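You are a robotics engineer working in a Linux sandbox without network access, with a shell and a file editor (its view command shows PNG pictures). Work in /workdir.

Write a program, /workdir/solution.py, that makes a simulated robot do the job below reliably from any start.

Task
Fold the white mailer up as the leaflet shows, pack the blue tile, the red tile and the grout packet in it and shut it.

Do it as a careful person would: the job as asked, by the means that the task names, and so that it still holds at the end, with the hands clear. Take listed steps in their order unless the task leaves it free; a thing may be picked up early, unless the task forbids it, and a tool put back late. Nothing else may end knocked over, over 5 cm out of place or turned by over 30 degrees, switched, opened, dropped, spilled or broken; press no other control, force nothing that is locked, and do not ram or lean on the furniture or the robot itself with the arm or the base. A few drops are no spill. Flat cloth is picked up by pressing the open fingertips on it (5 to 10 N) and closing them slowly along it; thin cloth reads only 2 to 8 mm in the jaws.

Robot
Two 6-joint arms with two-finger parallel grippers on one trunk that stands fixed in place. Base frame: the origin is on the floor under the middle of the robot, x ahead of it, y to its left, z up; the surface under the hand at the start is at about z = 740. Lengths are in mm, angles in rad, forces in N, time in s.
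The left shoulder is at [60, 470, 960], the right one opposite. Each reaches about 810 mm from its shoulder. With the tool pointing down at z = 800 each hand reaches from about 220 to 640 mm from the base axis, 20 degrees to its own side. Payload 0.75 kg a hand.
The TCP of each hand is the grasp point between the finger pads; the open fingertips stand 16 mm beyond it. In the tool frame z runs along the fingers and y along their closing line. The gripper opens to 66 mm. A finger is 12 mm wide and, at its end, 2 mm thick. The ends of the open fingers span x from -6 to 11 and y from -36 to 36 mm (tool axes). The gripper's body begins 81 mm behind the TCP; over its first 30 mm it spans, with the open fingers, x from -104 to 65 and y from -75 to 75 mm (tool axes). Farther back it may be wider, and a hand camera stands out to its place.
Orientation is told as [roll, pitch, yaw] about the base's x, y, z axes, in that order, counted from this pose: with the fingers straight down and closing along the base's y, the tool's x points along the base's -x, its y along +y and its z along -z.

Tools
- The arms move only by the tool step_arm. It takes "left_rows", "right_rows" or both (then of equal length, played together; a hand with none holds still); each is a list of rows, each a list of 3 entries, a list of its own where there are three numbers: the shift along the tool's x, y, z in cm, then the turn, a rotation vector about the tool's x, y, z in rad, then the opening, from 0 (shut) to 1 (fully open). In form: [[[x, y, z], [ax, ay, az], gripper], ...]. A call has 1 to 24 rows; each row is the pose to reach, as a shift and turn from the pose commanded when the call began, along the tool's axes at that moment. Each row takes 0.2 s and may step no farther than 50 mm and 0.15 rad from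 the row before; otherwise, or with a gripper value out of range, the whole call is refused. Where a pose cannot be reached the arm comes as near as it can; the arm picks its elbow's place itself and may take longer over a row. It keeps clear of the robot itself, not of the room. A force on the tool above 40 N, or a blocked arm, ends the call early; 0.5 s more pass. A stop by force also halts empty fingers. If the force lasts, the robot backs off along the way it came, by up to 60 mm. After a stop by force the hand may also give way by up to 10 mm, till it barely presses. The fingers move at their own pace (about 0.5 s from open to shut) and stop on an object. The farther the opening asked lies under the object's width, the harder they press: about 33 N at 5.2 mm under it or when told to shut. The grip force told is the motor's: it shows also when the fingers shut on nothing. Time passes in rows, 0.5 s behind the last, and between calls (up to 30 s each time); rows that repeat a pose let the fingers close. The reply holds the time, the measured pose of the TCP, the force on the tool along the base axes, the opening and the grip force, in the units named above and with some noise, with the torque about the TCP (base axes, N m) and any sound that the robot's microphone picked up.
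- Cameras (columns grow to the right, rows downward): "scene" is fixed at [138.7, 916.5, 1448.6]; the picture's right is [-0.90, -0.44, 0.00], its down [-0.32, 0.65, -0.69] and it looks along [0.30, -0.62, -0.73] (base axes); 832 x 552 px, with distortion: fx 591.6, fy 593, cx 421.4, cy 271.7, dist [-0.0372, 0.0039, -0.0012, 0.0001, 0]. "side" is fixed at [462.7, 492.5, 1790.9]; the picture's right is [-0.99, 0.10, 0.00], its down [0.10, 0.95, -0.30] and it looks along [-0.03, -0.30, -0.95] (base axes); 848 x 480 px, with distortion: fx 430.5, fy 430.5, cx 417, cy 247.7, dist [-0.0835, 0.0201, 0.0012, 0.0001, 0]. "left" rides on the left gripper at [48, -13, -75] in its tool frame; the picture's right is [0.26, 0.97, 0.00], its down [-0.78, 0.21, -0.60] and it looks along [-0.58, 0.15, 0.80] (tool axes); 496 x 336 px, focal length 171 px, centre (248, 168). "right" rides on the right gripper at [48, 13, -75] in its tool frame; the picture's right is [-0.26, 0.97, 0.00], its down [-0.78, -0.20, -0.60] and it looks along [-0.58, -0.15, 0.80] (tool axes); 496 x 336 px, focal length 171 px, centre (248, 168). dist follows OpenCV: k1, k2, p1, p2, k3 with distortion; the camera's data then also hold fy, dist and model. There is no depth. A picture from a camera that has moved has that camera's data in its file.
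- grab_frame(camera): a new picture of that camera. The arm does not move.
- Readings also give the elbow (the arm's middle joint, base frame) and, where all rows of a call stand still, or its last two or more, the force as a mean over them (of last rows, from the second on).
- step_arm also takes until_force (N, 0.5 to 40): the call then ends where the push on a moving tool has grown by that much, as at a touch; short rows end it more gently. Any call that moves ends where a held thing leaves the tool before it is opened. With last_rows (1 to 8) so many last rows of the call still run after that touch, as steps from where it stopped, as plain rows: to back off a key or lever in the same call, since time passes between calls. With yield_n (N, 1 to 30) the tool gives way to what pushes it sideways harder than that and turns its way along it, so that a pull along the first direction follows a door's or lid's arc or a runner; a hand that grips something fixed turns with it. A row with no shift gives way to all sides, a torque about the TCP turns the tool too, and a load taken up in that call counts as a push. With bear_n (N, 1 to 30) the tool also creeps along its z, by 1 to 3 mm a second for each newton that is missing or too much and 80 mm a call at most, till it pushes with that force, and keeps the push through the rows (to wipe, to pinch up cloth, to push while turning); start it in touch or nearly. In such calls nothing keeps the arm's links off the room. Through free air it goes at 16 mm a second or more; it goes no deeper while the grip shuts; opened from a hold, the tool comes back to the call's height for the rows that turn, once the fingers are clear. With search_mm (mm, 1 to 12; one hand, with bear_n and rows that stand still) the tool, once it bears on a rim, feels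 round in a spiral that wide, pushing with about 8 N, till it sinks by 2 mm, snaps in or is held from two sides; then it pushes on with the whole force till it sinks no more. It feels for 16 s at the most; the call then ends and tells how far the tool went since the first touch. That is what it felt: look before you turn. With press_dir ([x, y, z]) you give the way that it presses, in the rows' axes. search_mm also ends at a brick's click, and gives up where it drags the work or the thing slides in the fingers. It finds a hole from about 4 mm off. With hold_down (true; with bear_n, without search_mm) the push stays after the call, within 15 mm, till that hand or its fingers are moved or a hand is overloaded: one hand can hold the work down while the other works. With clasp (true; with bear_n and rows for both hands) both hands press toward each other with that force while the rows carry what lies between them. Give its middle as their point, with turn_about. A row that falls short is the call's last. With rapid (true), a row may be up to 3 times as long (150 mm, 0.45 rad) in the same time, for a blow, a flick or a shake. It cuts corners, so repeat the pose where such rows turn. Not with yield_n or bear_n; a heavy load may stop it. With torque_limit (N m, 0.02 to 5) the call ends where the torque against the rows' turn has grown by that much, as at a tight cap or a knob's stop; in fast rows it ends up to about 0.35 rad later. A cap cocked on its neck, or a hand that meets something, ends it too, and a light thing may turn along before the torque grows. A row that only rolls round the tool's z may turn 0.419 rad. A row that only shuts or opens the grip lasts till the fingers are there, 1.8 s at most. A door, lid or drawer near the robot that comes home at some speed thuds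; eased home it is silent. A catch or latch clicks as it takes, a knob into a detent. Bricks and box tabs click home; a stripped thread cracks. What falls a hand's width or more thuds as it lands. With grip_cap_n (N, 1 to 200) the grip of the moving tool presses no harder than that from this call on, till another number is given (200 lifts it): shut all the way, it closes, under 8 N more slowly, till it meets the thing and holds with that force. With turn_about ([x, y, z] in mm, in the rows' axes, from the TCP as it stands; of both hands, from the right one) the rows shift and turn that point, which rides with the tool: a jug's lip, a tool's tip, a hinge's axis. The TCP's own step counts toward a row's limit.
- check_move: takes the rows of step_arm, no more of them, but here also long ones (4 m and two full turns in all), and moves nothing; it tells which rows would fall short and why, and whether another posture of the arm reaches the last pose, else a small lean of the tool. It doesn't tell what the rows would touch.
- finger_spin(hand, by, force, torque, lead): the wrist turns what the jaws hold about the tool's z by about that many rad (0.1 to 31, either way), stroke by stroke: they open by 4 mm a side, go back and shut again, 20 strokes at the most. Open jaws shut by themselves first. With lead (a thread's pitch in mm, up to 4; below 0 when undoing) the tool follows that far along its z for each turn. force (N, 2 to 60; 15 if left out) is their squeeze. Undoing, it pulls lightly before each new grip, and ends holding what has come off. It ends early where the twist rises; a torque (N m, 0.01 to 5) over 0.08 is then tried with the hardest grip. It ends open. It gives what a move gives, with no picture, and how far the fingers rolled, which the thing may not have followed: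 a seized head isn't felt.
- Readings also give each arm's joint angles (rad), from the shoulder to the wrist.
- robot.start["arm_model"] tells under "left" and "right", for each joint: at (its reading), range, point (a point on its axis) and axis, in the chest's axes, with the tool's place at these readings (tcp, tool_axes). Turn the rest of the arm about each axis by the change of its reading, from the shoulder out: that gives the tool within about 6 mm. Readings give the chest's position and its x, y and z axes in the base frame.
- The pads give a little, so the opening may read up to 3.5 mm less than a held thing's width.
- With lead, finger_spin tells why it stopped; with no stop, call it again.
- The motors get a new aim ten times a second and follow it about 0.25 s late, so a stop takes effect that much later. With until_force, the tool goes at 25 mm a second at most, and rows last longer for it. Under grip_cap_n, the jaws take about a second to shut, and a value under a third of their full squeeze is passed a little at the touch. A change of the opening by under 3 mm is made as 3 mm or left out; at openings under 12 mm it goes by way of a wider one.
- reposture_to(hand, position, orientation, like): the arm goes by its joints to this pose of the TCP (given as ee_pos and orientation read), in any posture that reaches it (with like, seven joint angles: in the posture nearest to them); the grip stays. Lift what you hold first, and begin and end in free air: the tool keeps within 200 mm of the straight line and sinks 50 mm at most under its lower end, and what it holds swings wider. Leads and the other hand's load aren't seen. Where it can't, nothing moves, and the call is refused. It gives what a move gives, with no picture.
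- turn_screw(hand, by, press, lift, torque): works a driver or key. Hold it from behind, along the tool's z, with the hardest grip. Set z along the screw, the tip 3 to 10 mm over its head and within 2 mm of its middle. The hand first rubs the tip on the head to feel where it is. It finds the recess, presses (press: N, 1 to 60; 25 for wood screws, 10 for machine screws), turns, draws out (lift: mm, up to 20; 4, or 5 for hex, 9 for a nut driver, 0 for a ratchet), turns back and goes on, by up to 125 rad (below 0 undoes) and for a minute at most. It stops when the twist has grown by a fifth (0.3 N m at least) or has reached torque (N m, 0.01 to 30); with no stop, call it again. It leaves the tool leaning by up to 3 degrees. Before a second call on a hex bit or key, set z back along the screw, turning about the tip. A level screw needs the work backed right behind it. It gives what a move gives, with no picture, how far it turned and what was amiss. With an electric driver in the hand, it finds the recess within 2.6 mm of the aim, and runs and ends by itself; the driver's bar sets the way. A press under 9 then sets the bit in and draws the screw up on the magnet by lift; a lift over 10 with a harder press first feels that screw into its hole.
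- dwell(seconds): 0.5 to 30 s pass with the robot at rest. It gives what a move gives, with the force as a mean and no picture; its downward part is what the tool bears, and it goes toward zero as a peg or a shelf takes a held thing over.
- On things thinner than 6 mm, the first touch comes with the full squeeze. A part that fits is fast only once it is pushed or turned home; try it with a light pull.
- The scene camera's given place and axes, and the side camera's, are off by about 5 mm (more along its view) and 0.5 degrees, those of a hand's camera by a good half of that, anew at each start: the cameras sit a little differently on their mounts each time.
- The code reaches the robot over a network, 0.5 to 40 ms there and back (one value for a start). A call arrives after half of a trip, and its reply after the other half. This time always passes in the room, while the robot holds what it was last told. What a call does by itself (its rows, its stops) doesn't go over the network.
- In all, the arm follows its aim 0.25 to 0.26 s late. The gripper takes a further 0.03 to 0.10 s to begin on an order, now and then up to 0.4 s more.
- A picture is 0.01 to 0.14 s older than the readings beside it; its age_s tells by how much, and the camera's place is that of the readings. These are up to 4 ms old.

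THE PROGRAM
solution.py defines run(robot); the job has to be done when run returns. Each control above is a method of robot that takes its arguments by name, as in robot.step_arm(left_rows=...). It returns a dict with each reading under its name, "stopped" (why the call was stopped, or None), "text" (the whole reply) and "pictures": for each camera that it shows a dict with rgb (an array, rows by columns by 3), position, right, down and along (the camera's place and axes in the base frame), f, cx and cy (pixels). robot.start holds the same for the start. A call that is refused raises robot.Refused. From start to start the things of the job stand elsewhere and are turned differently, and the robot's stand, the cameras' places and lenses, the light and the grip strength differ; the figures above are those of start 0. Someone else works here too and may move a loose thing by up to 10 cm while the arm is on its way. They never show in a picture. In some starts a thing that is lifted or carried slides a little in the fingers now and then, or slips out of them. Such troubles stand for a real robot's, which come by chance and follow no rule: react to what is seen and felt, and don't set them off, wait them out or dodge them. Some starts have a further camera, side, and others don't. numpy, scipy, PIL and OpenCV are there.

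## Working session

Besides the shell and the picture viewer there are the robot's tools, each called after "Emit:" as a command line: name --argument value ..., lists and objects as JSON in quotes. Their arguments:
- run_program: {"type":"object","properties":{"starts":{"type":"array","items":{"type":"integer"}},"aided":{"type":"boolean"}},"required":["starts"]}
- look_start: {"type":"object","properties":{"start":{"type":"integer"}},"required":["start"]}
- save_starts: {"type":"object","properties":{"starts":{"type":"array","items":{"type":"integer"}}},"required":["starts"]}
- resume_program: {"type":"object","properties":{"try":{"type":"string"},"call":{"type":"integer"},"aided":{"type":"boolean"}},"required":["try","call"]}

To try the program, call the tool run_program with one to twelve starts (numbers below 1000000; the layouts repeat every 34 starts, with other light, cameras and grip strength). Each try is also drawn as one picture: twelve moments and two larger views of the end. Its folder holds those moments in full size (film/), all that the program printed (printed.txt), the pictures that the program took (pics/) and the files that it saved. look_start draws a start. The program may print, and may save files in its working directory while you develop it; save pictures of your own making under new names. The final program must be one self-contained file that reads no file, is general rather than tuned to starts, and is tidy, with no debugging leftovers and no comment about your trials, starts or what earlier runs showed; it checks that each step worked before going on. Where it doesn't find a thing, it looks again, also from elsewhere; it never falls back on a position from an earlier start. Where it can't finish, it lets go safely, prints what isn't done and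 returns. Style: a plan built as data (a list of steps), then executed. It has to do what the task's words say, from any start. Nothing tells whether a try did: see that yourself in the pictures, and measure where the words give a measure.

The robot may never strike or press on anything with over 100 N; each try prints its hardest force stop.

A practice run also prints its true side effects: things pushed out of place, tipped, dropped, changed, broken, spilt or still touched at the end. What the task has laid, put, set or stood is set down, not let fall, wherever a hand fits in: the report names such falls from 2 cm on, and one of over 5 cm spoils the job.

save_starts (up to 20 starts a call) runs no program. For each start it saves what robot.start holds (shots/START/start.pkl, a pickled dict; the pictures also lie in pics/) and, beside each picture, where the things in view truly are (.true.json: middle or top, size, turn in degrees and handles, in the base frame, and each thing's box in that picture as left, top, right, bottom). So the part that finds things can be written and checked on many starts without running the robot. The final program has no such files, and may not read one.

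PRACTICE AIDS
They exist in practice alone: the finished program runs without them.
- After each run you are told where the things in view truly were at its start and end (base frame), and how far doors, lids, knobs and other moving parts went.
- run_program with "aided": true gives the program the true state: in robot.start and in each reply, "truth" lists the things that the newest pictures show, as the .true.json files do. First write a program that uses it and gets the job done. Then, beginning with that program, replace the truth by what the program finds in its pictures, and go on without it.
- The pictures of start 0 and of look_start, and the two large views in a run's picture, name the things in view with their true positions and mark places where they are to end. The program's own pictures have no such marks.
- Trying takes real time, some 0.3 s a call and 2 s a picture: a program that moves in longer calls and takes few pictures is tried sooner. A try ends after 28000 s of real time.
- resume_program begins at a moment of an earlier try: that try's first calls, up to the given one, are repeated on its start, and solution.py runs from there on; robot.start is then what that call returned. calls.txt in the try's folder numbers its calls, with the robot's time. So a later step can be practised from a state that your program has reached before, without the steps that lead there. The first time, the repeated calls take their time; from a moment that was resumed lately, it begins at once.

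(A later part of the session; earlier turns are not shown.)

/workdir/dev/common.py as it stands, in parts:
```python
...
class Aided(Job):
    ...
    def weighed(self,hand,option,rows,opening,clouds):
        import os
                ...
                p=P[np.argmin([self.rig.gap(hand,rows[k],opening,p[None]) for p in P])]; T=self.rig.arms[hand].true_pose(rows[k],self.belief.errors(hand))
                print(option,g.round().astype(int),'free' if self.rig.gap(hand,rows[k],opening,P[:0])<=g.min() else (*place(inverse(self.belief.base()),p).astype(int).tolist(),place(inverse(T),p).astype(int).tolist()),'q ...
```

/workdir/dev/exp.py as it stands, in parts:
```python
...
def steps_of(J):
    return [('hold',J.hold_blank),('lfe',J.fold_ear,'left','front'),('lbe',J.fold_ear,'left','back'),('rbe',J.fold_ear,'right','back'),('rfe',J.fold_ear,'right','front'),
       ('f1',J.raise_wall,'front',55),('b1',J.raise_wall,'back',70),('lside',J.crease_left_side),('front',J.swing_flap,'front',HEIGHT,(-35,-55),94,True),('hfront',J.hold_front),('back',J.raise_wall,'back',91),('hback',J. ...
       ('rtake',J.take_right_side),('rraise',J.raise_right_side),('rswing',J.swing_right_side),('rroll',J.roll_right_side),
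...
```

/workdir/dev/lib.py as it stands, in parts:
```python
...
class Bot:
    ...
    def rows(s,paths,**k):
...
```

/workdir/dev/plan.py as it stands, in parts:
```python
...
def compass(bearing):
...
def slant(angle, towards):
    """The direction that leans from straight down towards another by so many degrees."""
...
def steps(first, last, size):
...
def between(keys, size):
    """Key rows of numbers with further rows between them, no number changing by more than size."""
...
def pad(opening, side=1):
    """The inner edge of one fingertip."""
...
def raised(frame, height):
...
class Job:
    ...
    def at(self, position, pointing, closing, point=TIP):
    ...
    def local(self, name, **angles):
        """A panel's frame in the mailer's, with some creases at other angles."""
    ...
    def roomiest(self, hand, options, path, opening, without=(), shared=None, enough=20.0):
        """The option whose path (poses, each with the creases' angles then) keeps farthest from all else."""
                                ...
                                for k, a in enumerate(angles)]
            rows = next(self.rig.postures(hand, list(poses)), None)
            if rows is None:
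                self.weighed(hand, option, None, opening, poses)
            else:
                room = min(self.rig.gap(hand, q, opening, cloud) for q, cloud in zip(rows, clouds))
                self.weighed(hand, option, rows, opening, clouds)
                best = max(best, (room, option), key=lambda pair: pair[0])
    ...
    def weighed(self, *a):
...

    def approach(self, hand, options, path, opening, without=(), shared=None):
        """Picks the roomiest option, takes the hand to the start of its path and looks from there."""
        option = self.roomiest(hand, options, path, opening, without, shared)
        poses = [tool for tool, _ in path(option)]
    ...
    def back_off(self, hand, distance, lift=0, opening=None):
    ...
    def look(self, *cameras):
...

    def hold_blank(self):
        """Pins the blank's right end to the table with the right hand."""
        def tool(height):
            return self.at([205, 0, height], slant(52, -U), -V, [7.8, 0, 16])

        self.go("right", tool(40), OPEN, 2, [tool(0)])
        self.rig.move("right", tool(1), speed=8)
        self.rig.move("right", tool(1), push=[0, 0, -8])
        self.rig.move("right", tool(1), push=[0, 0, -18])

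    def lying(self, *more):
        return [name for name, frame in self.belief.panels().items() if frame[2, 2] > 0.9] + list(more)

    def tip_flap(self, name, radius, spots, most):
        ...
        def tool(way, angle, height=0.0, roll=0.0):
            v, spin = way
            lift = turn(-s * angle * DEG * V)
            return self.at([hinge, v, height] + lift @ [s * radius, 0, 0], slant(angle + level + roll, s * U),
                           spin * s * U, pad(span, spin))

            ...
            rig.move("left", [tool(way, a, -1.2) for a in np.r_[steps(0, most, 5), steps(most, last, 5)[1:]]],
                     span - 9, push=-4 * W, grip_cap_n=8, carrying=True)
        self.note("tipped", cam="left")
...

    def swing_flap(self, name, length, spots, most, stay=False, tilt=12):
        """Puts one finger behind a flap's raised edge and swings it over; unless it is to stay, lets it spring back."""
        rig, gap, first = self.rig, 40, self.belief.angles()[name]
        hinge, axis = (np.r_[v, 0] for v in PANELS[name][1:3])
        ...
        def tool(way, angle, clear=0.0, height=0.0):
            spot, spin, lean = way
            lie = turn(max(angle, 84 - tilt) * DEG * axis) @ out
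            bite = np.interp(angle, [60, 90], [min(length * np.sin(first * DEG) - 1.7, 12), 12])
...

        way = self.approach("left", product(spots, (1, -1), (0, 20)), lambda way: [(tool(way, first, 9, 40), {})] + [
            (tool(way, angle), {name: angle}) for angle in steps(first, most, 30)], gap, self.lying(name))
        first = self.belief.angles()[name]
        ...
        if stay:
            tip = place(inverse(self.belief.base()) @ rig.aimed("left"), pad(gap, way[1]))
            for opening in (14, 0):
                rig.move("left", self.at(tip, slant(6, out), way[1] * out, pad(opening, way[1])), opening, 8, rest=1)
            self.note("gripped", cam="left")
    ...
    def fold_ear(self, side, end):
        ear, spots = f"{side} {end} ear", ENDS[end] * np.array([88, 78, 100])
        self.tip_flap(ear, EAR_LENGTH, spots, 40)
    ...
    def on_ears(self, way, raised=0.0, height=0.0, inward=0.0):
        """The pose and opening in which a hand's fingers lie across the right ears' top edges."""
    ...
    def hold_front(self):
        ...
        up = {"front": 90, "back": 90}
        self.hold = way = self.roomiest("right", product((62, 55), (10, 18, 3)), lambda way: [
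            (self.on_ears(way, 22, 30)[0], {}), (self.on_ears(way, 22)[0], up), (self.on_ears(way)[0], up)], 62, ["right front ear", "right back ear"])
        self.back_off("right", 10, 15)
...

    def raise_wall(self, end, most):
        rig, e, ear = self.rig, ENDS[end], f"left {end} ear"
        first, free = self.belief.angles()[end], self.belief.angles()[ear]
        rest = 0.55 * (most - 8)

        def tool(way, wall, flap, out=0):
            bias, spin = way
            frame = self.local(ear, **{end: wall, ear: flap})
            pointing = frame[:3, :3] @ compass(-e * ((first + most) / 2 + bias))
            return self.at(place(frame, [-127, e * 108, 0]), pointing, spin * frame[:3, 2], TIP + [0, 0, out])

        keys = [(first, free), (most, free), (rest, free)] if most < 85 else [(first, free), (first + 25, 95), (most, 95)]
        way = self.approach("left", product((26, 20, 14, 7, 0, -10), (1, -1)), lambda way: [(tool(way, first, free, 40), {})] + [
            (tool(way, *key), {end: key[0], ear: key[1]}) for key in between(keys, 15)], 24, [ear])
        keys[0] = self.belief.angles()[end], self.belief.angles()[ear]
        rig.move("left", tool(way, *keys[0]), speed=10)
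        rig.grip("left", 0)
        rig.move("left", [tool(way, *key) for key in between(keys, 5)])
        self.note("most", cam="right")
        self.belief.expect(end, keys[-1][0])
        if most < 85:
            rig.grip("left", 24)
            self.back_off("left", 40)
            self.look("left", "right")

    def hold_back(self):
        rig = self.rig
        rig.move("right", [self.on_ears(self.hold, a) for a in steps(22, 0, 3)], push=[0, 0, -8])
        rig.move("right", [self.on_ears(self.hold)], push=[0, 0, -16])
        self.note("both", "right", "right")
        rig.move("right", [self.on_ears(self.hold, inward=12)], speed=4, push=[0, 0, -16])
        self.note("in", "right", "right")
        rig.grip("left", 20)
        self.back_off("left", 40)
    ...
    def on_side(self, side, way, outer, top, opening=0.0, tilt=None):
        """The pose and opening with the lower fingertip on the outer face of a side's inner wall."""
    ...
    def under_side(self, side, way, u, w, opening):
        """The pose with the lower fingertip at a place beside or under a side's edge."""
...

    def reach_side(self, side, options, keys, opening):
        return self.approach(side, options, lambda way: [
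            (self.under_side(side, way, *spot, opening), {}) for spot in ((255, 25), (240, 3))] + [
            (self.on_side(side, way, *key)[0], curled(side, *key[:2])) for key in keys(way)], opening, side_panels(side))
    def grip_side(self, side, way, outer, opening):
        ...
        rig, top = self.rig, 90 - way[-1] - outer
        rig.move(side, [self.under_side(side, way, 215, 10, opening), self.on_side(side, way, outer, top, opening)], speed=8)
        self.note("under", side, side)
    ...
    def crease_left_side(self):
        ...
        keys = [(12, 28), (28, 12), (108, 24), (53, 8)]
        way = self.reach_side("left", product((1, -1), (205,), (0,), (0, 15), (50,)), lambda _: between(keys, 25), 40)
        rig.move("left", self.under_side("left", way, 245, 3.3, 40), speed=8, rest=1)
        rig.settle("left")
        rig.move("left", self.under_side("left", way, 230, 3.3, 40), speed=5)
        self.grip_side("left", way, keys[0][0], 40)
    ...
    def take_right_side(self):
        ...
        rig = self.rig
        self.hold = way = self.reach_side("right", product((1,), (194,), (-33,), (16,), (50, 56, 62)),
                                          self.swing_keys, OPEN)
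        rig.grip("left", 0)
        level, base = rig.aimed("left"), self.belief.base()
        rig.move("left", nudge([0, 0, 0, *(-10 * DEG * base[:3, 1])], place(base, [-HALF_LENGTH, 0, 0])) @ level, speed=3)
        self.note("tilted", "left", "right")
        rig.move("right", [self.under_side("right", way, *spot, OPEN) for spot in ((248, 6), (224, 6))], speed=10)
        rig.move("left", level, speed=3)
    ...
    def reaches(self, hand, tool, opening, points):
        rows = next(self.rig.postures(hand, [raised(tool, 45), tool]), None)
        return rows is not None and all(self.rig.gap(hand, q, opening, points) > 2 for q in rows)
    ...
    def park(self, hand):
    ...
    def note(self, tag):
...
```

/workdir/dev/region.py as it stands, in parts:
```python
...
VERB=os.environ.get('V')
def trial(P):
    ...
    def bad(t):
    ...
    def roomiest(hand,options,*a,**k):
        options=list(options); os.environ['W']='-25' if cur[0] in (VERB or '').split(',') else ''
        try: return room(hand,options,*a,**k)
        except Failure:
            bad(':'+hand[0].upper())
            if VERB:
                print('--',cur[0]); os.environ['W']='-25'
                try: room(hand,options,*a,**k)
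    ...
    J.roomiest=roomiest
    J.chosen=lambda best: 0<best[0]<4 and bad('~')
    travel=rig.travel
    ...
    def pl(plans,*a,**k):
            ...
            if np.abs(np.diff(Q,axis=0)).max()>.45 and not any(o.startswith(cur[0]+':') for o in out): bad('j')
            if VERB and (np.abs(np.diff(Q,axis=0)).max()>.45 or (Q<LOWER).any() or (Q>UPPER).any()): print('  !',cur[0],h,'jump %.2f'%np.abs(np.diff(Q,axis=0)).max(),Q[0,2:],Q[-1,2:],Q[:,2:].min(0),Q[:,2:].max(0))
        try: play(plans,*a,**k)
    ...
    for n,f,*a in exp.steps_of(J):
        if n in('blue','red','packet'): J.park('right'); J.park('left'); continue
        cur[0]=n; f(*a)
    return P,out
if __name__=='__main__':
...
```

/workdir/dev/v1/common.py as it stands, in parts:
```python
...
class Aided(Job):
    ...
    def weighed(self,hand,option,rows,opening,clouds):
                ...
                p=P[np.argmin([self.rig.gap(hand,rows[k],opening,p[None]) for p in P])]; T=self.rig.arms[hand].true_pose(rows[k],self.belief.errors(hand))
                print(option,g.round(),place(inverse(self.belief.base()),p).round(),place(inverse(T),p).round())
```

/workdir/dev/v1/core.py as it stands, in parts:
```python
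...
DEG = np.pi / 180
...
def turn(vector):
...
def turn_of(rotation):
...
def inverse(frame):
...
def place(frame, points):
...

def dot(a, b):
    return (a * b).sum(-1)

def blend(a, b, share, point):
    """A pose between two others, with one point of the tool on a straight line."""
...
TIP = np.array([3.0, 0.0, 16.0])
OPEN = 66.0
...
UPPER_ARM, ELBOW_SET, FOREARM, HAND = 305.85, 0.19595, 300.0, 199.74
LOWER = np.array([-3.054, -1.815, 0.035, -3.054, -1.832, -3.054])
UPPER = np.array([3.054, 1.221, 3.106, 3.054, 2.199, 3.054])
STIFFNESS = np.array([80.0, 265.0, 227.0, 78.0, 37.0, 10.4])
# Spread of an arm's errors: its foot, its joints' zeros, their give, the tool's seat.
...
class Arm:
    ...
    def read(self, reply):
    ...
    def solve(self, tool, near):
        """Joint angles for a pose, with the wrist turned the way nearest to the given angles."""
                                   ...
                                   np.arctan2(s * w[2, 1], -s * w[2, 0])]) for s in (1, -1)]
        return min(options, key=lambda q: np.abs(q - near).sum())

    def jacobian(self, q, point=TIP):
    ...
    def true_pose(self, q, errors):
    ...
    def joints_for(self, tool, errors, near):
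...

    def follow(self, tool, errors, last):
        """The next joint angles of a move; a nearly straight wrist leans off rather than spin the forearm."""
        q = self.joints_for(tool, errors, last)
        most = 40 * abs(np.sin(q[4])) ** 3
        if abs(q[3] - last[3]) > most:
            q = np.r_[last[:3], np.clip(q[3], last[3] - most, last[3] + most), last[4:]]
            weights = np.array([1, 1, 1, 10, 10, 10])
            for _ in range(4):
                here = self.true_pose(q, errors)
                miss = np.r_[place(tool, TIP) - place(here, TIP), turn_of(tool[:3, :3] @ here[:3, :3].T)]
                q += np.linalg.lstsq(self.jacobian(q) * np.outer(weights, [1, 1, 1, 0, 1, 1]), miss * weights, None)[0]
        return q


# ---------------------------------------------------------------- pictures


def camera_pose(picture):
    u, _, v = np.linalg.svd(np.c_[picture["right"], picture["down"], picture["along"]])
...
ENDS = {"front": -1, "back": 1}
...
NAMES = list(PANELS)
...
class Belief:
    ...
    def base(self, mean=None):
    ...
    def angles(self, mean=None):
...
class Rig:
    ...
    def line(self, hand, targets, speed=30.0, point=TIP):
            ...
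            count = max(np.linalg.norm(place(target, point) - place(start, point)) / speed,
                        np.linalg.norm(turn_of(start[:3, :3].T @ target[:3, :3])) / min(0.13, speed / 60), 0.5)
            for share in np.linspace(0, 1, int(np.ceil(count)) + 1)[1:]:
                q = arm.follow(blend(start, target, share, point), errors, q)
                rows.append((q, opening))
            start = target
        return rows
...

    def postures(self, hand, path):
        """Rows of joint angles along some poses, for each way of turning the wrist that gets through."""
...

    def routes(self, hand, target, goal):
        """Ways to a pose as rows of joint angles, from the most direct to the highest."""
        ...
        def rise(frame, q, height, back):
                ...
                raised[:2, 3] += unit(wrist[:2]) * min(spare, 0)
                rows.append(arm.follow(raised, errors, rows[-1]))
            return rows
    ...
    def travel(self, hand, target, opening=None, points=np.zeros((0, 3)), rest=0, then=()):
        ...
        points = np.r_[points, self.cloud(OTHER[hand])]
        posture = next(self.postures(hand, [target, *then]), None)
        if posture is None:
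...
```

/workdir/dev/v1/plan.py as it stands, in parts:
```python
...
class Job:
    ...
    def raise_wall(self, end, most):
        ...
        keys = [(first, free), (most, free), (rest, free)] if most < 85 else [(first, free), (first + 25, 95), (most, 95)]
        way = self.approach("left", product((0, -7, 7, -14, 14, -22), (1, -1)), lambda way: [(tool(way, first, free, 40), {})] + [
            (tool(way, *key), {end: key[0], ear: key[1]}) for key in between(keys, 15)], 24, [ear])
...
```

```bash
cd /workdir/dev; python3 - <<'E'
s=open('region.py').read()
s=s.replace("""        options=list(options)
""","""        options=list(options); os.environ['W']='-25' if cur[0] in (VERB or '').split(',') else ''
""")
open('region.py','w').write(s)
s=open('common.py').read()
s=s.replace("print(option,g.round(),place(inverse(self.belief.base()),p).round(),place(inverse(T),p).round())","print(option,g.round().astype(int),'free' if self.rig.gap(hand,rows[k],opening,P[:0])<=g.min() else (*place(inverse(self.belief.base()),p).astype(int).tolist(),place(inverse(T),p).astype(int).tolist()),'q5',rows[:,4])")
open('common.py','w').write(s)
E
sed -i 's/product((0, -7, 7, -14, 14, -22), (1, -1))/product((26, 20, 14, 7, 0, -10), (1, -1))/' plan.py;  V=b1,back python3 region.py "(345,)" "(290,)" "(-96,)" | cut -c1-170 | grep -v "no posture\|^(-35\|^(-55"
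```

```text
-- f1
  ! f1 left jump 0.48 [ 3.2 -1.  -0.8  1.2] [ 3.1 -0.5 -2.   2.3] [ 3.1 -1.  -2.   1.2] [ 3.2 -0.5 -0.8  2.3]
  ! f1 left jump 0.00 [ 3.2 -1.  -0.8  1.2] [ 3.2 -1.  -0.8  1.2] [ 3.2 -1.  -0.8  1.2] [ 3.2 -1.  -0.8  1.2]
  ! f1 left jump 1.13 [ 3.2 -1.  -0.8  1.2] [2.9 2.  0.  0.8] [ 2.5 -1.  -2.  -0.1] [3.2 2.9 0.  2.8]
  ! f1 left jump 0.00 [ 3.2 -1.  -0.8  1.2] [ 3.2 -1.  -0.8  1.2] [ 3.2 -1.  -0.8  1.2] [ 3.2 -1.  -0.8  1.2]
  ! f1 left jump 0.83 [ 3.2 -1.  -0.8  1.2] [ 3.2 -2.7 -0.6  2.6] [ 3.2 -2.7 -0.8  1.2] [ 3.2 -1.  -0.4  2.6]
(7, -1) [53 31 32 32 32 32 26 32 32 32] (-83, 131, 193, [-135, -8, -68]) q5 [2.  1.8 1.5 1.2 0.8 0.5 0.2 0.4 0.7 1. ]
  ! b1 left jump 0.07 [ 3.2 -1.  -0.8  1.2] [ 0.7 -0.2  2.   0.1] [ 0.7 -1.  -0.8  0.1] [ 3.2 -0.2  2.   1.2]
  ! b1 left jump 6.22 [ 3.2 -1.  -0.8  1.2] [ 1.   2.9 -1.8 -3. ] [ 1.  -3.1 -1.8 -3.1] [ 3.2  3.1 -0.7  3.1]
  ! b1 left jump 0.00 [ 3.2 -1.  -0.8  1.2] [ 3.2 -1.  -0.8  1.2] [ 3.2 -1.  -0.8  1.2] [ 3.2 -1.  -0.8  1.2]
  ! b1 left jump 6.22 [ 3.2 -1.  -0.8  1.2] [ 1.8  2.9 -1.  -2.9] [ 1.  -3.1 -1.8 -3.1] [ 3.2  3.1 -0.2  3.1]
  ! b1 left jump 0.00 [ 3.2 -1.  -0.8  1.2] [ 3.2 -1.  -0.8  1.2] [ 3.2 -1.  -0.8  1.2] [ 3.2 -1.  -0.8  1.2]
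  ! b1 left jump 0.83 [ 3.2 -1.  -0.8  1.2] [ 3.2 -2.7 -0.6  2.6] [ 3.2 -2.7 -0.8  1.2] [ 3.2 -1.  -0.4  2.6]
  ! lside left jump 0.06 [ 3.2 -1.  -0.8  1.2] [ 2.3 -0.   0.7  0.2] [ 2.3 -1.  -0.8  0.2] [ 3.2 -0.   0.7  1.2]
  ! lside left jump 6.18 [ 3.2 -1.  -0.8  1.2] [ 2.3  3.  -0.5 -2.8] [ 2.3 -3.1 -1.2 -3.1] [ 3.2  3.  -0.   3.1]
  ! lside left jump 6.14 [ 3.2 -1.  -0.8  1.2] [ 2.3 -0.1  0.5  0.3] [ 2.3 -3.  -1.2 -3.1] [3.2 0.6 0.5 3.1]
  ! lside left jump 6.19 [ 3.2 -1.  -0.8  1.2] [ 2.3 -3.1 -0.5 -3. ] [ 2.3 -3.1 -1.2 -3.1] [ 3.2 -1.  -0.4  3.1]
  ! lside left jump 6.19 [ 3.2 -1.  -0.8  1.2] [ 2.5  1.   0.1 -0.9] [ 2.3 -3.  -1.2 -3.1] [3.2 1.  0.1 3.1]
  ! lside left jump 6.19 [ 3.2 -1.  -0.8  1.2] [ 2.5  1.   0.1 -0.9] [ 2.3 -3.  -1.2 -3.1] [3.2 1.  0.1 3.1]
  ! lside left jump 6.19 [ 3.2 -1.  -0.8  1.2] [ 2.3  0.8  0.7 -0.9] [ 2.3 -3.  -1.2 -3.1] [3.2 1.  0.7 3.1]
  ! lside left jump 1.07 [ 3.2 -1.  -0.8  1.2] [ 3.3 -2.2 -0.9  2.8] [ 3.2 -2.2 -0.9  1.2] [ 3.3 -1.  -0.7  2.8]
  ! lside left jump 0.06 [ 3.2 -1.  -0.8  1.2] [ 1.9 -0.6  1.3  1.1] [ 1.9 -1.  -0.8  1.1] [ 3.2 -0.6  1.3  1.2]
  ! lside left jump 5.21 [ 3.2 -1.  -0.8  1.2] [ 1.9  2.5 -1.3 -2. ] [ 1.9 -1.  -1.3 -2.4] [ 3.2  2.5 -0.4  1.2]
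  ! lside left jump 5.45 [ 3.2 -1.  -0.8  1.2] [ 1.9  2.4 -1.2 -2. ] [ 1.9 -1.  -1.3 -2.4] [ 3.2  2.4 -0.5  1.2]
  ! lside left jump 5.26 [ 3.2 -1.  -0.8  1.2] [ 2.   2.4 -1.2 -2.1] [ 2.  -1.  -1.2 -2.3] [ 3.2  2.4 -0.4  1.2]
  ! lside left jump 5.34 [ 3.2 -1.  -0.8  1.2] [ 2.   2.4 -1.2 -2. ] [ 2.  -1.  -1.3 -2.4] [ 3.2  2.4 -0.4  1.2]
  ! lside left jump 0.00 [ 3.2 -1.  -0.8  1.2] [ 3.2 -1.  -0.8  1.2] [ 3.2 -1.  -0.8  1.2] [ 3.2 -1.  -0.8  1.2]
  ! lside left jump 5.29 [ 3.2 -1.  -0.8  1.2] [ 2.2 -0.6  1.   0.7] [ 1.9 -1.  -1.3 -3.1] [3.2 3.  1.3 1.2]
  ! lside left jump 0.00 [ 3.2 -1.  -0.8  1.2] [ 3.2 -1.  -0.8  1.2] [ 3.2 -1.  -0.8  1.2] [ 3.2 -1.  -0.8  1.2]
  ! lside left jump 6.20 [ 3.2 -1.  -0.8  1.2] [ 3.2 -2.8 -0.6  2.7] [ 3.2 -2.8 -0.8  1.2] [ 3.2 -1.  -0.4  2.7]
-- front
  ! front left jump 0.10 [ 3.2 -1.  -0.8  1.2] [ 2.7  0.3  0.4 -2.5] [ 2.7 -1.  -0.8 -2.5] [3.2 0.3 0.4 1.2]
  ! front left jump 6.08 [ 3.2 -1.  -0.8  1.2] [ 2.6  0.3  0.3 -2.5] [ 2.6 -1.  -2.1 -3.1] [3.2 0.6 0.3 3. ]
  ! front left jump 6.14 [ 3.2 -1.  -0.8  1.2] [ 2.5  0.2  0.4 -2.2] [ 2.5 -1.  -2.1 -3.1] [3.2 0.4 0.4 3.1]
  ! front left jump 3.53 [ 3.2 -1.  -0.8  1.2] [ 2.6 -0.   0.7 -1.8] [ 2.6 -2.5 -0.9 -1.8] [ 3.3 -0.   1.8  1.2]
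  ! front left jump 3.63 [ 3.2 -1.  -0.8  1.2] [ 2.7 -0.   0.7 -1.8] [ 2.7 -2.5 -0.8 -1.8] [ 3.3 -0.   1.7  1.2]
  ! hfront left jump 0.00 [ 3.2 -1.  -0.8  1.2] [ 3.2 -1.  -0.8  1.2] [ 3.2 -1.  -0.8  1.2] [ 3.2 -1.  -0.8  1.2]
  ! hfront left jump 0.83 [ 3.2 -1.  -0.8  1.2] [ 3.2 -2.7 -0.6  2.6] [ 3.2 -2.7 -0.8  1.2] [ 3.2 -1.  -0.4  2.6]
(20, -1) [-17 -17 -15 -14 -14 -14 -14] (-83, 247, 127, [-55, -9, -116]) q5 [2.1 1.9 1.6 1.3 1.1 0.8 0.5]
(14, -1) [-17 -23 -23 -23 -23 -23 -23] (-90, 212, 103, [-61, -3, -107]) q5 [2.  1.8 1.5 1.2 0.9 0.7 0.4]
 [1.8 1.6 1.3 1.  0.8 0.5 0.2] [-3.  -3.   3.1  2.9  2.8  2.7  2.2]
(7, -1) [-14 -17 -16 -16 -16 -16 -16] (-83, 230, 115, [-85, -9, -119]) q5 [1.8 1.6 1.3 1.  0.8 0.5 0.2]
(0, -1) [ -1 -14 -15 -16 -16 -16 -14] (-83, 95, 202, [-98, -9, -109]) q5 [1.6 1.5 1.2 0.9 0.6 0.3 0.2]
-- back
(20, -1) [-17 -17 -15 -14 -14 -14 -14] (-83, 247, 127, [-55, -9, -116]) q5 [2.1 1.9 1.6 1.3 1.1 0.8 0.5]
(14, -1) [-17 -23 -23 -23 -23 -23 -23] (-90, 212, 103, [-61, -3, -107]) q5 [2.  1.8 1.5 1.2 0.9 0.7 0.4]
(7, -1) [-14 -17 -16 -16 -16 -16 -16] (-83, 230, 115, [-85, -9, -119]) q5 [1.8 1.6 1.3 1.  0.8 0.5 0.2]
(0, -1) [ -1 -14 -15 -16 -16 -16 -14] (-83, 95, 202, [-98, -9, -109]) q5 [1.6 1.5 1.2 0.9 0.6 0.3 0.2]
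  ! back left jump 0.11 [ 0.6 -0.1  2.3 -3. ] [ 1.  -0.1  2.1 -3. ] [ 0.6 -0.1  2.1 -3. ] [ 1.  -0.1  2.3 -3. ]
  ! back left jump 0.00 [ 0.6 -0.1  2.3 -3. ] [ 0.6 -0.1  2.3 -3. ] [ 0.6 -0.1  2.3 -3. ] [ 0.6 -0.1  2.3 -3. ]
  ! back left jump 6.23 [ 0.6 -0.1  2.3 -3. ] [2.2 0.  0.6 2.9] [ 0.6 -0.1  0.6 -3.1] [2.2 0.  2.3 3.1]
  ! rswing right jump 0.55 [ 1.5  0.8 -0.1  0.7] [ 1.   2.4 -0.2 -1. ] [ 0.9  0.8 -0.2 -1.2] [ 1.5  2.7 -0.1  0.7]
```

```bash
cd /workdir
for s in 1 14 32; do echo == $s; grep -E "felt|nipped|tipped|MARK|File|>" runs/058_start$s/log.txt | cut -c1-150 | sed 's/| T [0-9]* [0-9]* [0-9]* -[0-9]* t[0-9]*//' | head -28; done
```

```text
== 1
36 MARK cal t=80 real 45
41 MARK hold t=89 real 51
46 felt 739.21 741.29 at [-122.3 -100.2    1.6] miss [ 0.3  0.2 -1.4] g 66.0 F [-2 -9 19]  
48 nipped 739.70 741.48 at [-122.6 -100.2    0.6] miss [ 0.6  0.2 -0.9] g 55.4 F [-1 -2 11]  
50 tipped at [-120.7  -99.8   12.5] miss [ 1.5 -0.2 -1.3] g 53.7 F [0 2 8]  lfe=24
58 MARK lfe t=121 real 90
63 felt 739.29 741.21 at [-121.5   78.1    1.5] miss [-0.5 -0.1 -1.4] g 65.6 F [ -2 -10  14]  
65 nipped 739.93 741.47 at [-121.4   78.3    0.7] miss [-0.6 -0.3 -1.1] g 55.8 F [ 0  0 13]  
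67 tipped at [-119.6   78.8   11.9] miss [ 0.4 -0.8 -0.8] g 48.3 F [ 2 10 -3]  lbe=7
75 MARK lbe t=151 real 125
80 felt 739.69 741.20 at [121.9  79.2   1.5] miss [ 0.1 -1.2 -1.3] g 66.0 F [ 7 10 -2]  lbe=74
82 nipped 739.69 741.10 at [121.3  79.3   0.4] miss [ 0.7 -1.3 -1. ] g 55.8 F [ -7 -10  11]  lbe=73
84 tipped at [119.4  77.9  11.6] miss [-0.1  0.1 -0.6] g 49.3 F [-4 -8  9]  lbe=73
  File " tip_flap:189 < fold_ear:227 < main:11 Failure('the right back ear did not come up')
== 14
35 MARK cal t=78 real 45
39 MARK hold t=86 real 50
44 felt 738.68 741.05 at [-121.7  -79.4    1.4] miss [-0.3  1.4 -1.2] g 65.7 F [-2 -9 21]  
46 nipped 739.12 741.13 at [-122.1  -79.2    0.1] miss [ 0.1  1.2 -0.3] g 56.2 F [-1 -1 16]  
48 tipped at [-120.4  -78.5   12.4] miss [ 1.2  0.5 -1.1] g 53.5 F [0 3 3]  lfe=24
56 MARK lfe t=117 real 88
61 felt 739.06 741.21 at [-121.6   76.9    1.5] miss [-0.4  1.1 -1.4] g 65.5 F [  0 -10  15]  
63 nipped 739.20 741.15 at [-121.5   77.1    0.2] miss [-0.5  0.9 -0.5] g 56.9 F [-1 -4  9]  
65 tipped at [-120.4   77.8   12.9] miss [ 1.3  0.2 -1.6] g 52.9 F [ 2  8 -1]  lbe=24
73 MARK lbe t=147 real 124
78 felt 740.09 741.56 at [121.3  78.7   1.8] miss [ 0.7 -0.7 -1.7] g 65.8 F [ 7 12  0]  lbe=73
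80 nipped 740.00 741.45 at [121.8  78.    0.7] miss [ 0.2 -0.  -1.3] g 55.8 F [-4 -4 10]  lbe=73
82 tipped at [121.9  78.6  14.1] miss [-2.6 -0.6 -3.2] g 49.6 F [-3 -9 11]  rbe=25 lbe=73
90 MARK rbe t=177 real 161
95 felt 740.02 741.52 at [121.7 -77.4   1.8] miss [ 0.3 -0.6 -1.6] g 65.5 F [7 6 0]  rbe=74 lfe=74
97 nipped 740.04 741.22 at [121.4 -77.2   0.6] miss [ 0.7 -0.8 -1.2] g 56.9 F [-5 -5  9]  rbe=74 lfe=73
99 tipped at [119.5 -78.2  11.7] miss [-0.3  0.2 -0.7] g 48.0 F [-1 -1 -2]  rfe=6 rbe=74 lfe=73
107 MARK rfe t=211 real 204
117 MARK f1 t=226 real 223
128 MARK b1 t=244 real 247
133 felt 738.87 740.94 at [-205.    -0.2    1.3] miss [ 0.5  0.2 -1.2] g 66.0 F [-2  7  1]  rfe=73 rbe=74 lfe=74 lbe=73
135 nipped 739.01 741.02 at [-205.    -0.4    0. ] miss [ 0.5  0.4 -0.3] g 58.8 F [ 2 -7  7]  rfe=73 rbe=74 lfe=74 lbe=73
137 tipped at [-197.8   -0.9   15.4] miss [-1.5  0.9  2.1] g 52.9 F [-1 -4  3]  rfe=73 rbe=74 lfe=74 lbe=73
  File " tip_flap:189 < crease_left_side:351 < main:11 Failure('the left inner did not come up')
== 32
36 MARK cal t=80 real 46
40 MARK hold t=88 real 51
45 felt 739.23 740.84 at [-121.5  -78.7    1.1] miss [-0.5  0.7 -1. ] g 66.0 F [-1 -8 18]  
47 nipped 739.43 740.90 at [-122.5  -78.     0.2] miss [ 0.5  0.  -0.7] g 58.5 F [-2  0 17]  
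49 tipped at [-121.2  -77.4   12.7] miss [ 1.9 -0.6 -1.7] g 53.7 F [0 5 1]  lfe=24
57 MARK lfe t=124 real 97
62 felt 739.16 740.88 at [-121.5   77.6    1.1] miss [-0.5  0.4 -0.9] g 65.6 F [-1 -7 13]  rbe=1
64 nipped 739.52 740.98 at [-122.    78.5    0.3] miss [ 0.  -0.5 -0.7] g 55.8 F [1 7 7]  rbe=1
66 tipped at [-122.2   78.9   13.6] miss [ 2.9 -0.9 -2.5] g 49.0 F [ 2  8 -1]  rbe=1 lbe=24
74 MARK lbe t=155 real 140
79 felt 739.22 741.19 at [122.1 101.7   1.4] miss [-0.1 -1.7 -1.3] g 66.0 F [10 12  0]  rw=1 rfe=1 rbe=1
81 nipped 739.27 741.24 at [120.4 101.3   0.3] miss [ 1.7 -1.3 -0.6] g 55.8 F [-9 -9  8]  rw=1 rfe=1 rbe=1
83 tipped at [119.7 101.4  13.6] miss [-0.5 -1.4 -2.5] g 49.3 F [ -4 -10  11]  rw=1 rfe=1 rbe=26
  File " swing_flap:223 < fold_ear:228 < main:11 Failure('the right back ear did not come up')
```

```bash
cd /workdir/dev; python3 - <<'E'
s=open('core.py').read()
def rep(a,b,n=1):
    global s
    assert s.count(a)>=1,a
    s=s.replace(a,b)
rep("""        return min(options, key=lambda q: np.abs(q - near).sum())
""","""        return near + min((wrapped(q - near) for q in options), key=lambda change: np.abs(change).sum())
""")
rep("""def dot(a, b):""","""def wrapped(angles):
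    return (angles + np.pi) % (2 * np.pi) - np.pi


def dot(a, b):""")
a=s.index("    def follow(self"); b=s.index("# ---------------------------------------------------------------- pictures")
s=s[:a]+'''    def follow(self, tool, errors, last):
        """Rows of joint angles on to a nearby pose; a nearly straight wrist leans off rather than spin the forearm."""
        q = self.joints_for(tool, errors, last)
        spin = q[3] - last[3] if min(abs(q[4]), abs(q[4] + errors[10])) > STRAIGHT else 0.0
        if 0 < abs(spin) < 0.15:
            return [q]
        start, rows, weights = self.true_pose(last, errors), [last], np.array([1, 1, 1, 10, 10, 10])
        for share in np.linspace(0, 1, int(abs(spin) / 0.15) + 2)[1:]:
            goal, q = blend(start, tool, share, TIP), np.r_[rows[-1][:3], last[3] + share * spin, rows[-1][4:]]
            for _ in range(3):
                here = self.true_pose(q, errors)
                miss = np.r_[place(goal, TIP) - place(here, TIP), turn_of(goal[:3, :3] @ here[:3, :3].T)]
                q += np.linalg.lstsq(self.jacobian(q) * np.outer(weights, [1, 1, 1, 0, 1, 1]), miss * weights, None)[0]
            rows.append(q)
        return rows[1:]


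'''+s[b:]
rep("STIFFNESS = np","STRAIGHT = 0.12\nSTIFFNESS = np")
rep("""                q = arm.follow(blend(start, target, share, point), errors, q)
                rows.append((q, opening))
""","""                for q in arm.follow(blend(start, target, share, point), errors, q):
                    rows.append((q, opening))
""")
a=s.index("    def postures(self"); b=s.index("    def routes(self")
s=s[:a]+'''    def posture(self, hand, path):
        """Joint angles at some poses and how easily the arm gets through them, with the wrist turned the better way."""
        arm, errors = self.arms[hand], self.belief.errors(hand)
        spare = min(UPPER_ARM + FOREARM - np.linalg.norm(place(tool, [0, 0, -HAND]) - arm.shoulder - errors[:3])
                    for tool in path)
        first = arm.solve(path[0], arm.aim)
        ways = wrapped(np.array([first, first * [1, 1, 1, 1, -1, 1] + [0, 0, 0, np.pi, 0, np.pi]]))
        for q in sorted(ways, key=lambda q: abs(q[3]) > 2.1) if spare > 2 else ():
            rows, stops, off = [wrapped(arm.joints_for(path[0], errors, q))], [0], 0.0
            for a, b in zip(path, path[1:]):
                count = int(max(angle_between(a, b) / 0.1, np.linalg.norm(a[:3, 3] - b[:3, 3]) / 15)) + 1
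                for share in np.linspace(0, 1, count + 1)[1:]:
                    tool = blend(a, b, share, TIP)
                    rows += arm.follow(tool, errors, rows[-1])
                    if abs(rows[-1][4]) < 2 * STRAIGHT:
                        off = max(off, angle_between(tool, arm.true_pose(rows[-1], errors)))
                stops.append(len(rows) - 1)
            rows = np.array(rows)
            if ((rows > LOWER + 0.06) & (rows < UPPER - 0.06)).all() and abs(rows[0, 4]) > STRAIGHT:
                return rows[stops], min(spare, max(24 - 3 * off / DEG - 4 * np.ptp(rows[:, 3]), 0.5 - off))
        return None, -np.inf

'''+s[b:]
rep("def blend(a, b","def angle_between(a, b):\n    return np.arccos(np.clip((np.sum(a[:3, :3] * b[:3, :3]) - 1) / 2, -1, 1))\n\n\ndef blend(a, b")
rep("np.linalg.norm(turn_of(start[:3, :3].T @ target[:3, :3])) / min","angle_between(start, target) / min")
rep("rows.append(arm.follow(raised, errors, rows[-1]))","rows += arm.follow(raised, errors, rows[-1])")
rep("posture = next(self.postures(hand, [target, *then]), None)","posture = self.posture(hand, [target, *then])[0]")
open('core.py','w').write(s)

s=open('plan.py').read()
rep("""            rows = next(self.rig.postures(hand, list(poses)), None)
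""","""            rows, ease = self.rig.posture(hand, poses)
""")
rep("room = min(self.rig.gap(hand, q, opening, cloud) for q, cloud in zip(rows, clouds))\n                self.weighed(hand, option, rows, opening, clouds)","room = min(ease, *(self.rig.gap(hand, q, opening, cloud) for q, cloud in zip(rows, clouds)))\n                self.weighed(hand, (option, round(ease)), rows, opening, clouds)")
rep("rows = next(self.rig.postures(hand, [raised(tool, 45), tool]), None)","rows = self.rig.posture(hand, [raised(tool, 45), tool])[0]")
# hold_blank with options
a=s.index("    def hold_blank"); b=s.index("    def lying")
s=s[:a]+'''    def hold_blank(self):
        """Pins the blank's right end to the table with the right hand."""
        def tool(way, height):
            tilt, u, bearing = way
            return self.at([u, 0, height], slant(tilt, compass(180 + bearing)), compass(270 + bearing), [7.8, 0, 16])

        ways = [(tilt, u, bearing) for tilt, u in ((50, 205), (42, 215), (33, 222)) for bearing in (0, -12)]
        way = self.approach("right", ways, lambda way: [(tool(way, 40), {}), (tool(way, 0), {})], OPEN, NAMES, enough=8)
        self.rig.move("right", tool(way, 1), speed=8)
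        for push in (8, 18):
            self.rig.move("right", tool(way, 1), push=-push * W)

'''+s[b:]
rep("def approach(self, hand, options, path, opening, without=(), shared=None):","def approach(self, hand, options, path, opening, without=(), shared=None, enough=20.0):")
rep("option = self.roomiest(hand, options, path, opening, without, shared)","option = self.roomiest(hand, options, path, opening, without, shared, enough)")
# raise_wall options
a=s.index("    def raise_wall"); b=s.index("    def hold_back")
s=s[:a]+'''    def raise_wall(self, end, most):
        rig, e, ear = self.rig, ENDS[end], f"left {end} ear"

        def tool(way, wall, flap, out=0):
            bias, spin, _ = way
            frame = self.local(ear, **{end: wall, ear: flap})
            pointing = frame[:3, :3] @ compass(-e * (most - 32 + bias))
            return self.at(place(frame, [-127, e * 108, 0]), pointing, spin * frame[:3, 2], TIP + [0, 0, out])

        def keys(way):
            first, free = self.belief.angles()[end], self.belief.angles()[ear]
            if most < 85:
                return [(first, free), (most, free + way[2]), (0.55 * (most - 8), free)]
            return [(first, free), (max(first + 15, 60), 90), (most, 95 + way[2])]

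        def path(way):
            first, middle, last = np.array(keys(way))
            return [(tool(way, *first, 40), {})] + [(tool(way, *key), {end: key[0], ear: key[1]}) for key in np.r_[np.linspace(first, middle, 4), np.linspace(middle, last, 3)[1:]]]

        way = self.approach("left", product((0, -7, 7, -14, 14, -22), (1, -1), (0, -6, 6, 12)), path, 24, [ear])
        rig.move("left", tool(way, *keys(way)[0]), speed=10)
        rig.grip("left", 0)
        rig.move("left", [tool(way, *key) for key in between(keys(way), 5)])
        self.note("most", cam="right")
        self.belief.expect(end, keys(way)[-1][0])
        if end == "back":
            self.belief.expect("lid", -25 if most < 85 else -20, 10)
        if most < 85:
            rig.grip("left", 24)
            self.back_off("left", 40)
            self.look("left", "right")

'''+s[b:]
open('plan.py','w').write(s)
E
grep -h "look" ../runs/042_start5/log.txt ../runs/039_start5/log.txt ../runs/041_start5/log.txt | cut -c1-150 | head -24; grep -h "tilted\|under\|grip" ../runs/051_start5/log.txt ../runs/050_start5/log.txt| cut -c1-200
```

```text
164 look (151/215) | T 389 225 743 -93 t1 F=92 ro=-1 rr=1 rfe=74 rbe=74 lo=42 lr=1 li=9 lfe=89 lbe=75
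170 look (112/147) | T 390 226 742 -93 t1 F=92 B=20 ro=1 rr=1 rfe=76 rbe=74 lo=42 lr=1 li=9 lfe=89
172 look (141/170) | T 390 226 742 -93 t1 F=92 ro=1 rr=1 rfe=76 rbe=74 lo=42 lr=1 li=9 lbe=75
185 look (328/383) | T 389 226 741 -93 t0 B=91 rfe=96 rbe=106 lo=42 lr=1 li=9 lfe=88 lbe=88
188 look (100/104) | T 389 226 741 -93 t0 F=91 B=91 T=-1 rr=1 rfe=97 rbe=108
193 look (494/556) | T 389 226 741 -93 t0 F=91 B=91 L=-43 T=-1 rr=1 rfe=97 rbe=108
196 look (137/183) | T 389 226 741 -93 t0 F=91 B=91 L=-43 rr=1 rfe=97 rbe=109 lo=42 lr=1 li=9
106 look (249/261) | T 389 224 741 -93 t0 rfe=74 rbe=74 lfe=75
114 look (359/377) | T 389 224 741 -93 t0 F=22 rfe=74 rbe=74 lfe=75 lbe=75
116 look (165/174) | T 389 224 741 -93 t0 rfe=74 rbe=74 lbe=75
125 look (275/289) | T 390 224 741 -93 t0 B=21 rfe=74 rbe=74 lbe=75
127 look (95/101) | T 390 224 741 -93 t0 rfe=74 rbe=74 lfe=75 lbe=75
136 look (69/69) | T 390 224 741 -93 t0 rfe=74 rbe=74 lr=-1 li=6 lfe=75 lbe=75
138 look (178/187) | T 390 224 741 -93 t0 rfe=74 rbe=74 lr=-1 li=6 lfe=75 lbe=75
152 look (364/375) | T 389 224 741 -93 t0 rfe=74 rbe=74 lo=48 lr=1 li=9 lfe=75 lbe=75
155 look (103/110) | T 389 224 741 -93 t0 F=21 rfe=74 rbe=74 lo=48 lr=1 li=9 lfe=75 lbe=75
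158 look (127/141) | T 390 224 741 -93 t0 F=86 rfe=74 rbe=74 lo=43 lr=1 li=9 lfe=83 lbe=75
161 look (70/224) | T 430 221 746 -104 t4 F=41 B=20 rfe=74 rbe=74 lo=42 lr=1 li=9 lfe=75
167 look (148/157) | T 423 229 741 -109 t0 F=40 B=19 rfe=72 rbe=74 lo=42 lr=1 lfe=75
155 look (103/112) | T 389 224 741 -93 t0 F=21 rfe=74 rbe=74 lo=48 lr=1 li=9 lfe=75 lbe=75
161 look (90/108) | T 392 224 744 -93 t0 F=91 ro=-3 rr=1 ri=2 rfe=74 rbe=74 lo=42 lr=1 li=9 lfe=88 lbe=75
164 look (155/214) | T 389 225 743 -93 t1 F=92 ro=-1 rr=1 rfe=74 rbe=74 lo=42 lr=1 li=9 lfe=89 lbe=75
170 look (19/141) | T 389 240 767 -94 t16 F=89 B=20 ro=16 rr=1 rfe=78 rbe=74 lo=42 lr=1 li=9 lfe=86
172 look (49/116) | T 444 190 759 -129 t11 F=89 B=20 ro=11 rr=1 rfe=76 rbe=74 lo=2 lr=1 li=8 lfe=19 lbe=75
220 tilted at [-97.4  -0.4  19. ] miss [ 0.1  0.7 -0.2] g 5.5 F [ 2  8 -5] | T 388 227 753 -93 t7 F=91 B=91 rr=1 rfe=74 lo=90 lr=87 li=94 lfe=90
224 under at [169.5 -29.9  51.1] miss [-3.2 -3.1  2.1] g 65.9 F [ 9 -4  3] | T 392 227 741 -92 t0 F=90 B=90 ro=8 rr=13 ri=12 rfe=75 lo=90 lr=87 li=93 lfe=90 lbe=90
227 grip at [186.5 -33.7  27.9] miss [0.5 0.7 0.6] g 0.8 F [-1  1  3] | T 391 225 741 -93 t0 F=89 B=89 ro=8 rr=17 ri=14 rfe=74 lo=90 lr=87 li=93 lfe=90 lbe=90
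221 tilted at [-96.2  -0.6  18.7] miss [-1.5  0.5  0. ] g 5.5 F [ 3  7 -5] | T 388 226 753 -93 t7 F=91 B=91 rr=1 rfe=74 lo=90 lr=87 li=94 lfe=90
225 under at [167.2 -33.1  49.1] miss [-2.4 -2.9  2.8] g 65.9 F [ 9 -5  3] | T 392 227 741 -92 t0 B=90 ro=8 rr=13 ri=12 rfe=75 rbe=75 lo=90 lr=88 li=93 lfe=90 lbe=90
228 grip at [185.9 -36.9  27.1] miss [-0.5  0.9  0.1] g 0.8 F [-1  0  2] | T 391 225 741 -93 t0 F=88 B=88 ro=8 rr=15 ri=16 rfe=74 lo=90 lr=88 li=93 lfe=90 lbe=90
```

```bash
cd /workdir/dev; python3 - <<'E'
s=open('plan.py').read()
def rep(a,b,n=1):
    global s
    assert s.count(a)>=1,a
    s=s.replace(a,b)
rep("""        if end == "back":
            self.belief.expect("lid", -25 if most < 85 else -20, 10)
""","")
# tip_flap: lean option, inward push
rep("""            v, spin = way
            lift = turn(-s * angle * DEG * V)
            return self.at([hinge, v, height] + lift @ [s * radius, 0, 0], slant(angle + level + roll, s * U),
                           spin * s * U, pad(span, spin))""","""            v, spin = way
            lift = turn(-s * angle * DEG * V)
            return self.at([hinge - s, v, height] + lift @ [s * radius, 0, 0], slant(angle + level + roll, s * U),
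                           spin * s * U, pad(span, spin))""")
rep("span - 9, push=-4 * W, grip_cap_n=8","span - 9, push=-4 * W - 3 * s * self.belief.base()[:3, 0], grip_cap_n=8")
rep("np.array([88, 78, 100])","np.array([88, 78, 100, 72])")
# swing_flap: gap as an option
rep("most, stay=False, tilt=12):","most, gap=40, stay=False):")
rep("rig, gap, first = self.rig, 40, self.belief.angles()[name]","rig, first = self.rig, self.belief.angles()[name]")
rep("spot, spin, lean = way\n","tilt, spot, spin, lean = way\n")
rep("product(spots, (1, -1), (0, 20)), lambda","product((12, 5), spots, (1, -1), (0, 20)), lambda")
rep("""pad(gap, way[1]))
            for""","""pad(gap, way[2]))
            for""")
rep("way[1] * out, pad(opening, way[1]))","way[2] * out, pad(opening, way[2]))")
rep("for angle in steps(first, most, 30)], gap, self.lying(name))","for angle in steps(first, most, 30)], gap, self.lying(name), enough=8)")
rep("product((62, 55), (10, 18, 3)), lambda way: [\n            (self.on_ears(way, 22, 30)[0], {}), (self.on_ears(way, 22)[0], up), (self.on_ears(way)[0], up)]","product((62, 55, 58, 68), (10, 18, 3, -3)), lambda way: [\n            (self.on_ears(way, 22, 30)[0], {}), (self.on_ears(way, 22)[0], up), (self.on_ears(way, 0, 0, 12)[0], up)]")
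rep("""    def reach_side(self, side, options, keys, opening):""","""    def reach_side(self, side, options, keys, opening, w):""")
rep("((255, 25), (240, 3))","((255, w + 22), (240, w))")
rep("lambda _: between(keys, 25), 40)","lambda _: between(keys, 25), 40, 3)")
rep("(0, 15), (50,))","(0, 15, -15), (50,))")
rep("product((1,), (194,), (-33,), (16,), (50, 56, 62)),\n                                          self.swing_keys, OPEN)","product((1,), (194,), (-33,), (16, 12, 20, 24, 8, 28, 4), (50, 56, 62)),\n                                          self.swing_keys, OPEN, 20)")
rep("((248, 6), (224, 6))","((248, 20), (224, 20))")
rep("-10 * DEG * base","-12 * DEG * base")
rep("[self.under_side(side, way, 215, 10, opening), self.on_side(side, way, outer, top, opening)]","[self.on_side(side, way, outer, top, opening)]")
rep("""rig.move("left", self.under_side("left", way, 230, 3.3, 40), speed=5)""","""rig.move("left", [self.under_side("left", way, *spot, 40) for spot in ((230, 3.3), (215, 10))], speed=5)""")
open('plan.py','w').write(s)
s=open('exp.py').read()
rep("(-35,-55),94,True)","(-35,-55),94,OPEN,True)")
open('exp.py','w').write(s)
s=open('region.py').read()
rep("if n in('blue','red','packet'): J.park('right'); J.park('left'); continue","if n in('blue','red','packet'):\n            if not os.environ.get('ALL'): break\n            J.park('right'); J.park('left'); continue")
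rep("0<best[0]<4 and bad('~')","0<best[0]<6 and bad('~%.0f'%best[0])")
rep("if VERB and (np.abs","if VERB=='j' and (np.abs")
rep("            if VERB:\n","            if VERB=='f':\n")
open('region.py','w').write(s)
E
time timeout 560 python3 region.py "(330,345,360)" "(250,290,330)" "(-88,-94,-100)"
```

```text
330 250 -88 front~1 hfront~5 back~5 rraise~5 rroll~2
330 250 -94 rfe~5 rfe~6 front~5 hfront~5 back~5 rraise~5 rroll~2
330 250 -100 rfe:L rfe:lim rfe~5 front~5 hfront~2 back~5 rtake:R rraise~5
330 290 -88 front~1 hfront~5 back~5 rraise~5 rroll~2
330 290 -94 rfe~5 rfe~6 front~5 hfront~5 back~5 rraise~5 rroll~2
330 290 -100 rfe:L rfe:lim rfe~5 front~5 hfront~2 back~5 rtake:R rraise~5
330 330 -88 front~1 hfront:R back~4 hback:lim rraise~5
330 330 -94 rfe~5 rfe~6 front~5 hfront:R back~4 hback:lim rtake:R rraise~5 rswing:lim
330 330 -100 rfe:L rfe:lim rfe~5 b1:way front~5 hfront:R back~5 hback:lim rtake:R rraise~5 rswing:lim
345 250 -88 hfront~5 back~5 rraise~5 rroll~2
345 250 -94 hfront~5 back~5 rraise~5 rroll~2
345 250 -100 rfe~5 rfe~6 hfront~5 back~5 rraise~5 rroll~5
345 290 -88 hfront~5 back~5 rraise~5 rroll~1
345 290 -94 hfront~5 back~5 rraise~5 rroll~1
345 290 -100 rfe~6 hfront~5 back~5 rraise~5 rroll~3
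345 330 -88 hfront:R back~5 hback:lim rtake:R rraise~5 rraise:lim rswing:lim
345 330 -94 hfront:R back~4 hback:lim rtake:R rraise~5 rswing:lim
345 330 -100 rfe~6 hfront:R back~5 hback:lim rtake:R rraise~5 rswing:lim
360 250 -88 hfront~5 back~5 rraise~5 rroll~2
360 250 -94 hfront~5 back~5 rraise~5 rroll~2
360 250 -100 hfront~5 back~5 rraise~5 rroll~2
360 290 -88 hfront:R back~5 rraise~5 rroll~1
360 290 -94 hfront~5 back~5 rraise~5 rroll~1
360 290 -100 hfront~5 back~5 rraise~5 rroll~1
360 330 -88 hfront:R hfront:lim back~5 hback:lim rtake:R rraise~5 rswing:lim
360 330 -94 hfront:R back~5 hback:lim rtake:R rraise~5 rswing:lim
360 330 -100 hfront:R back~5 hback:lim rtake:R rraise~5 rswing:lim
real	2m32.455s
user	4m52.100s
sys	0m0.458s
```

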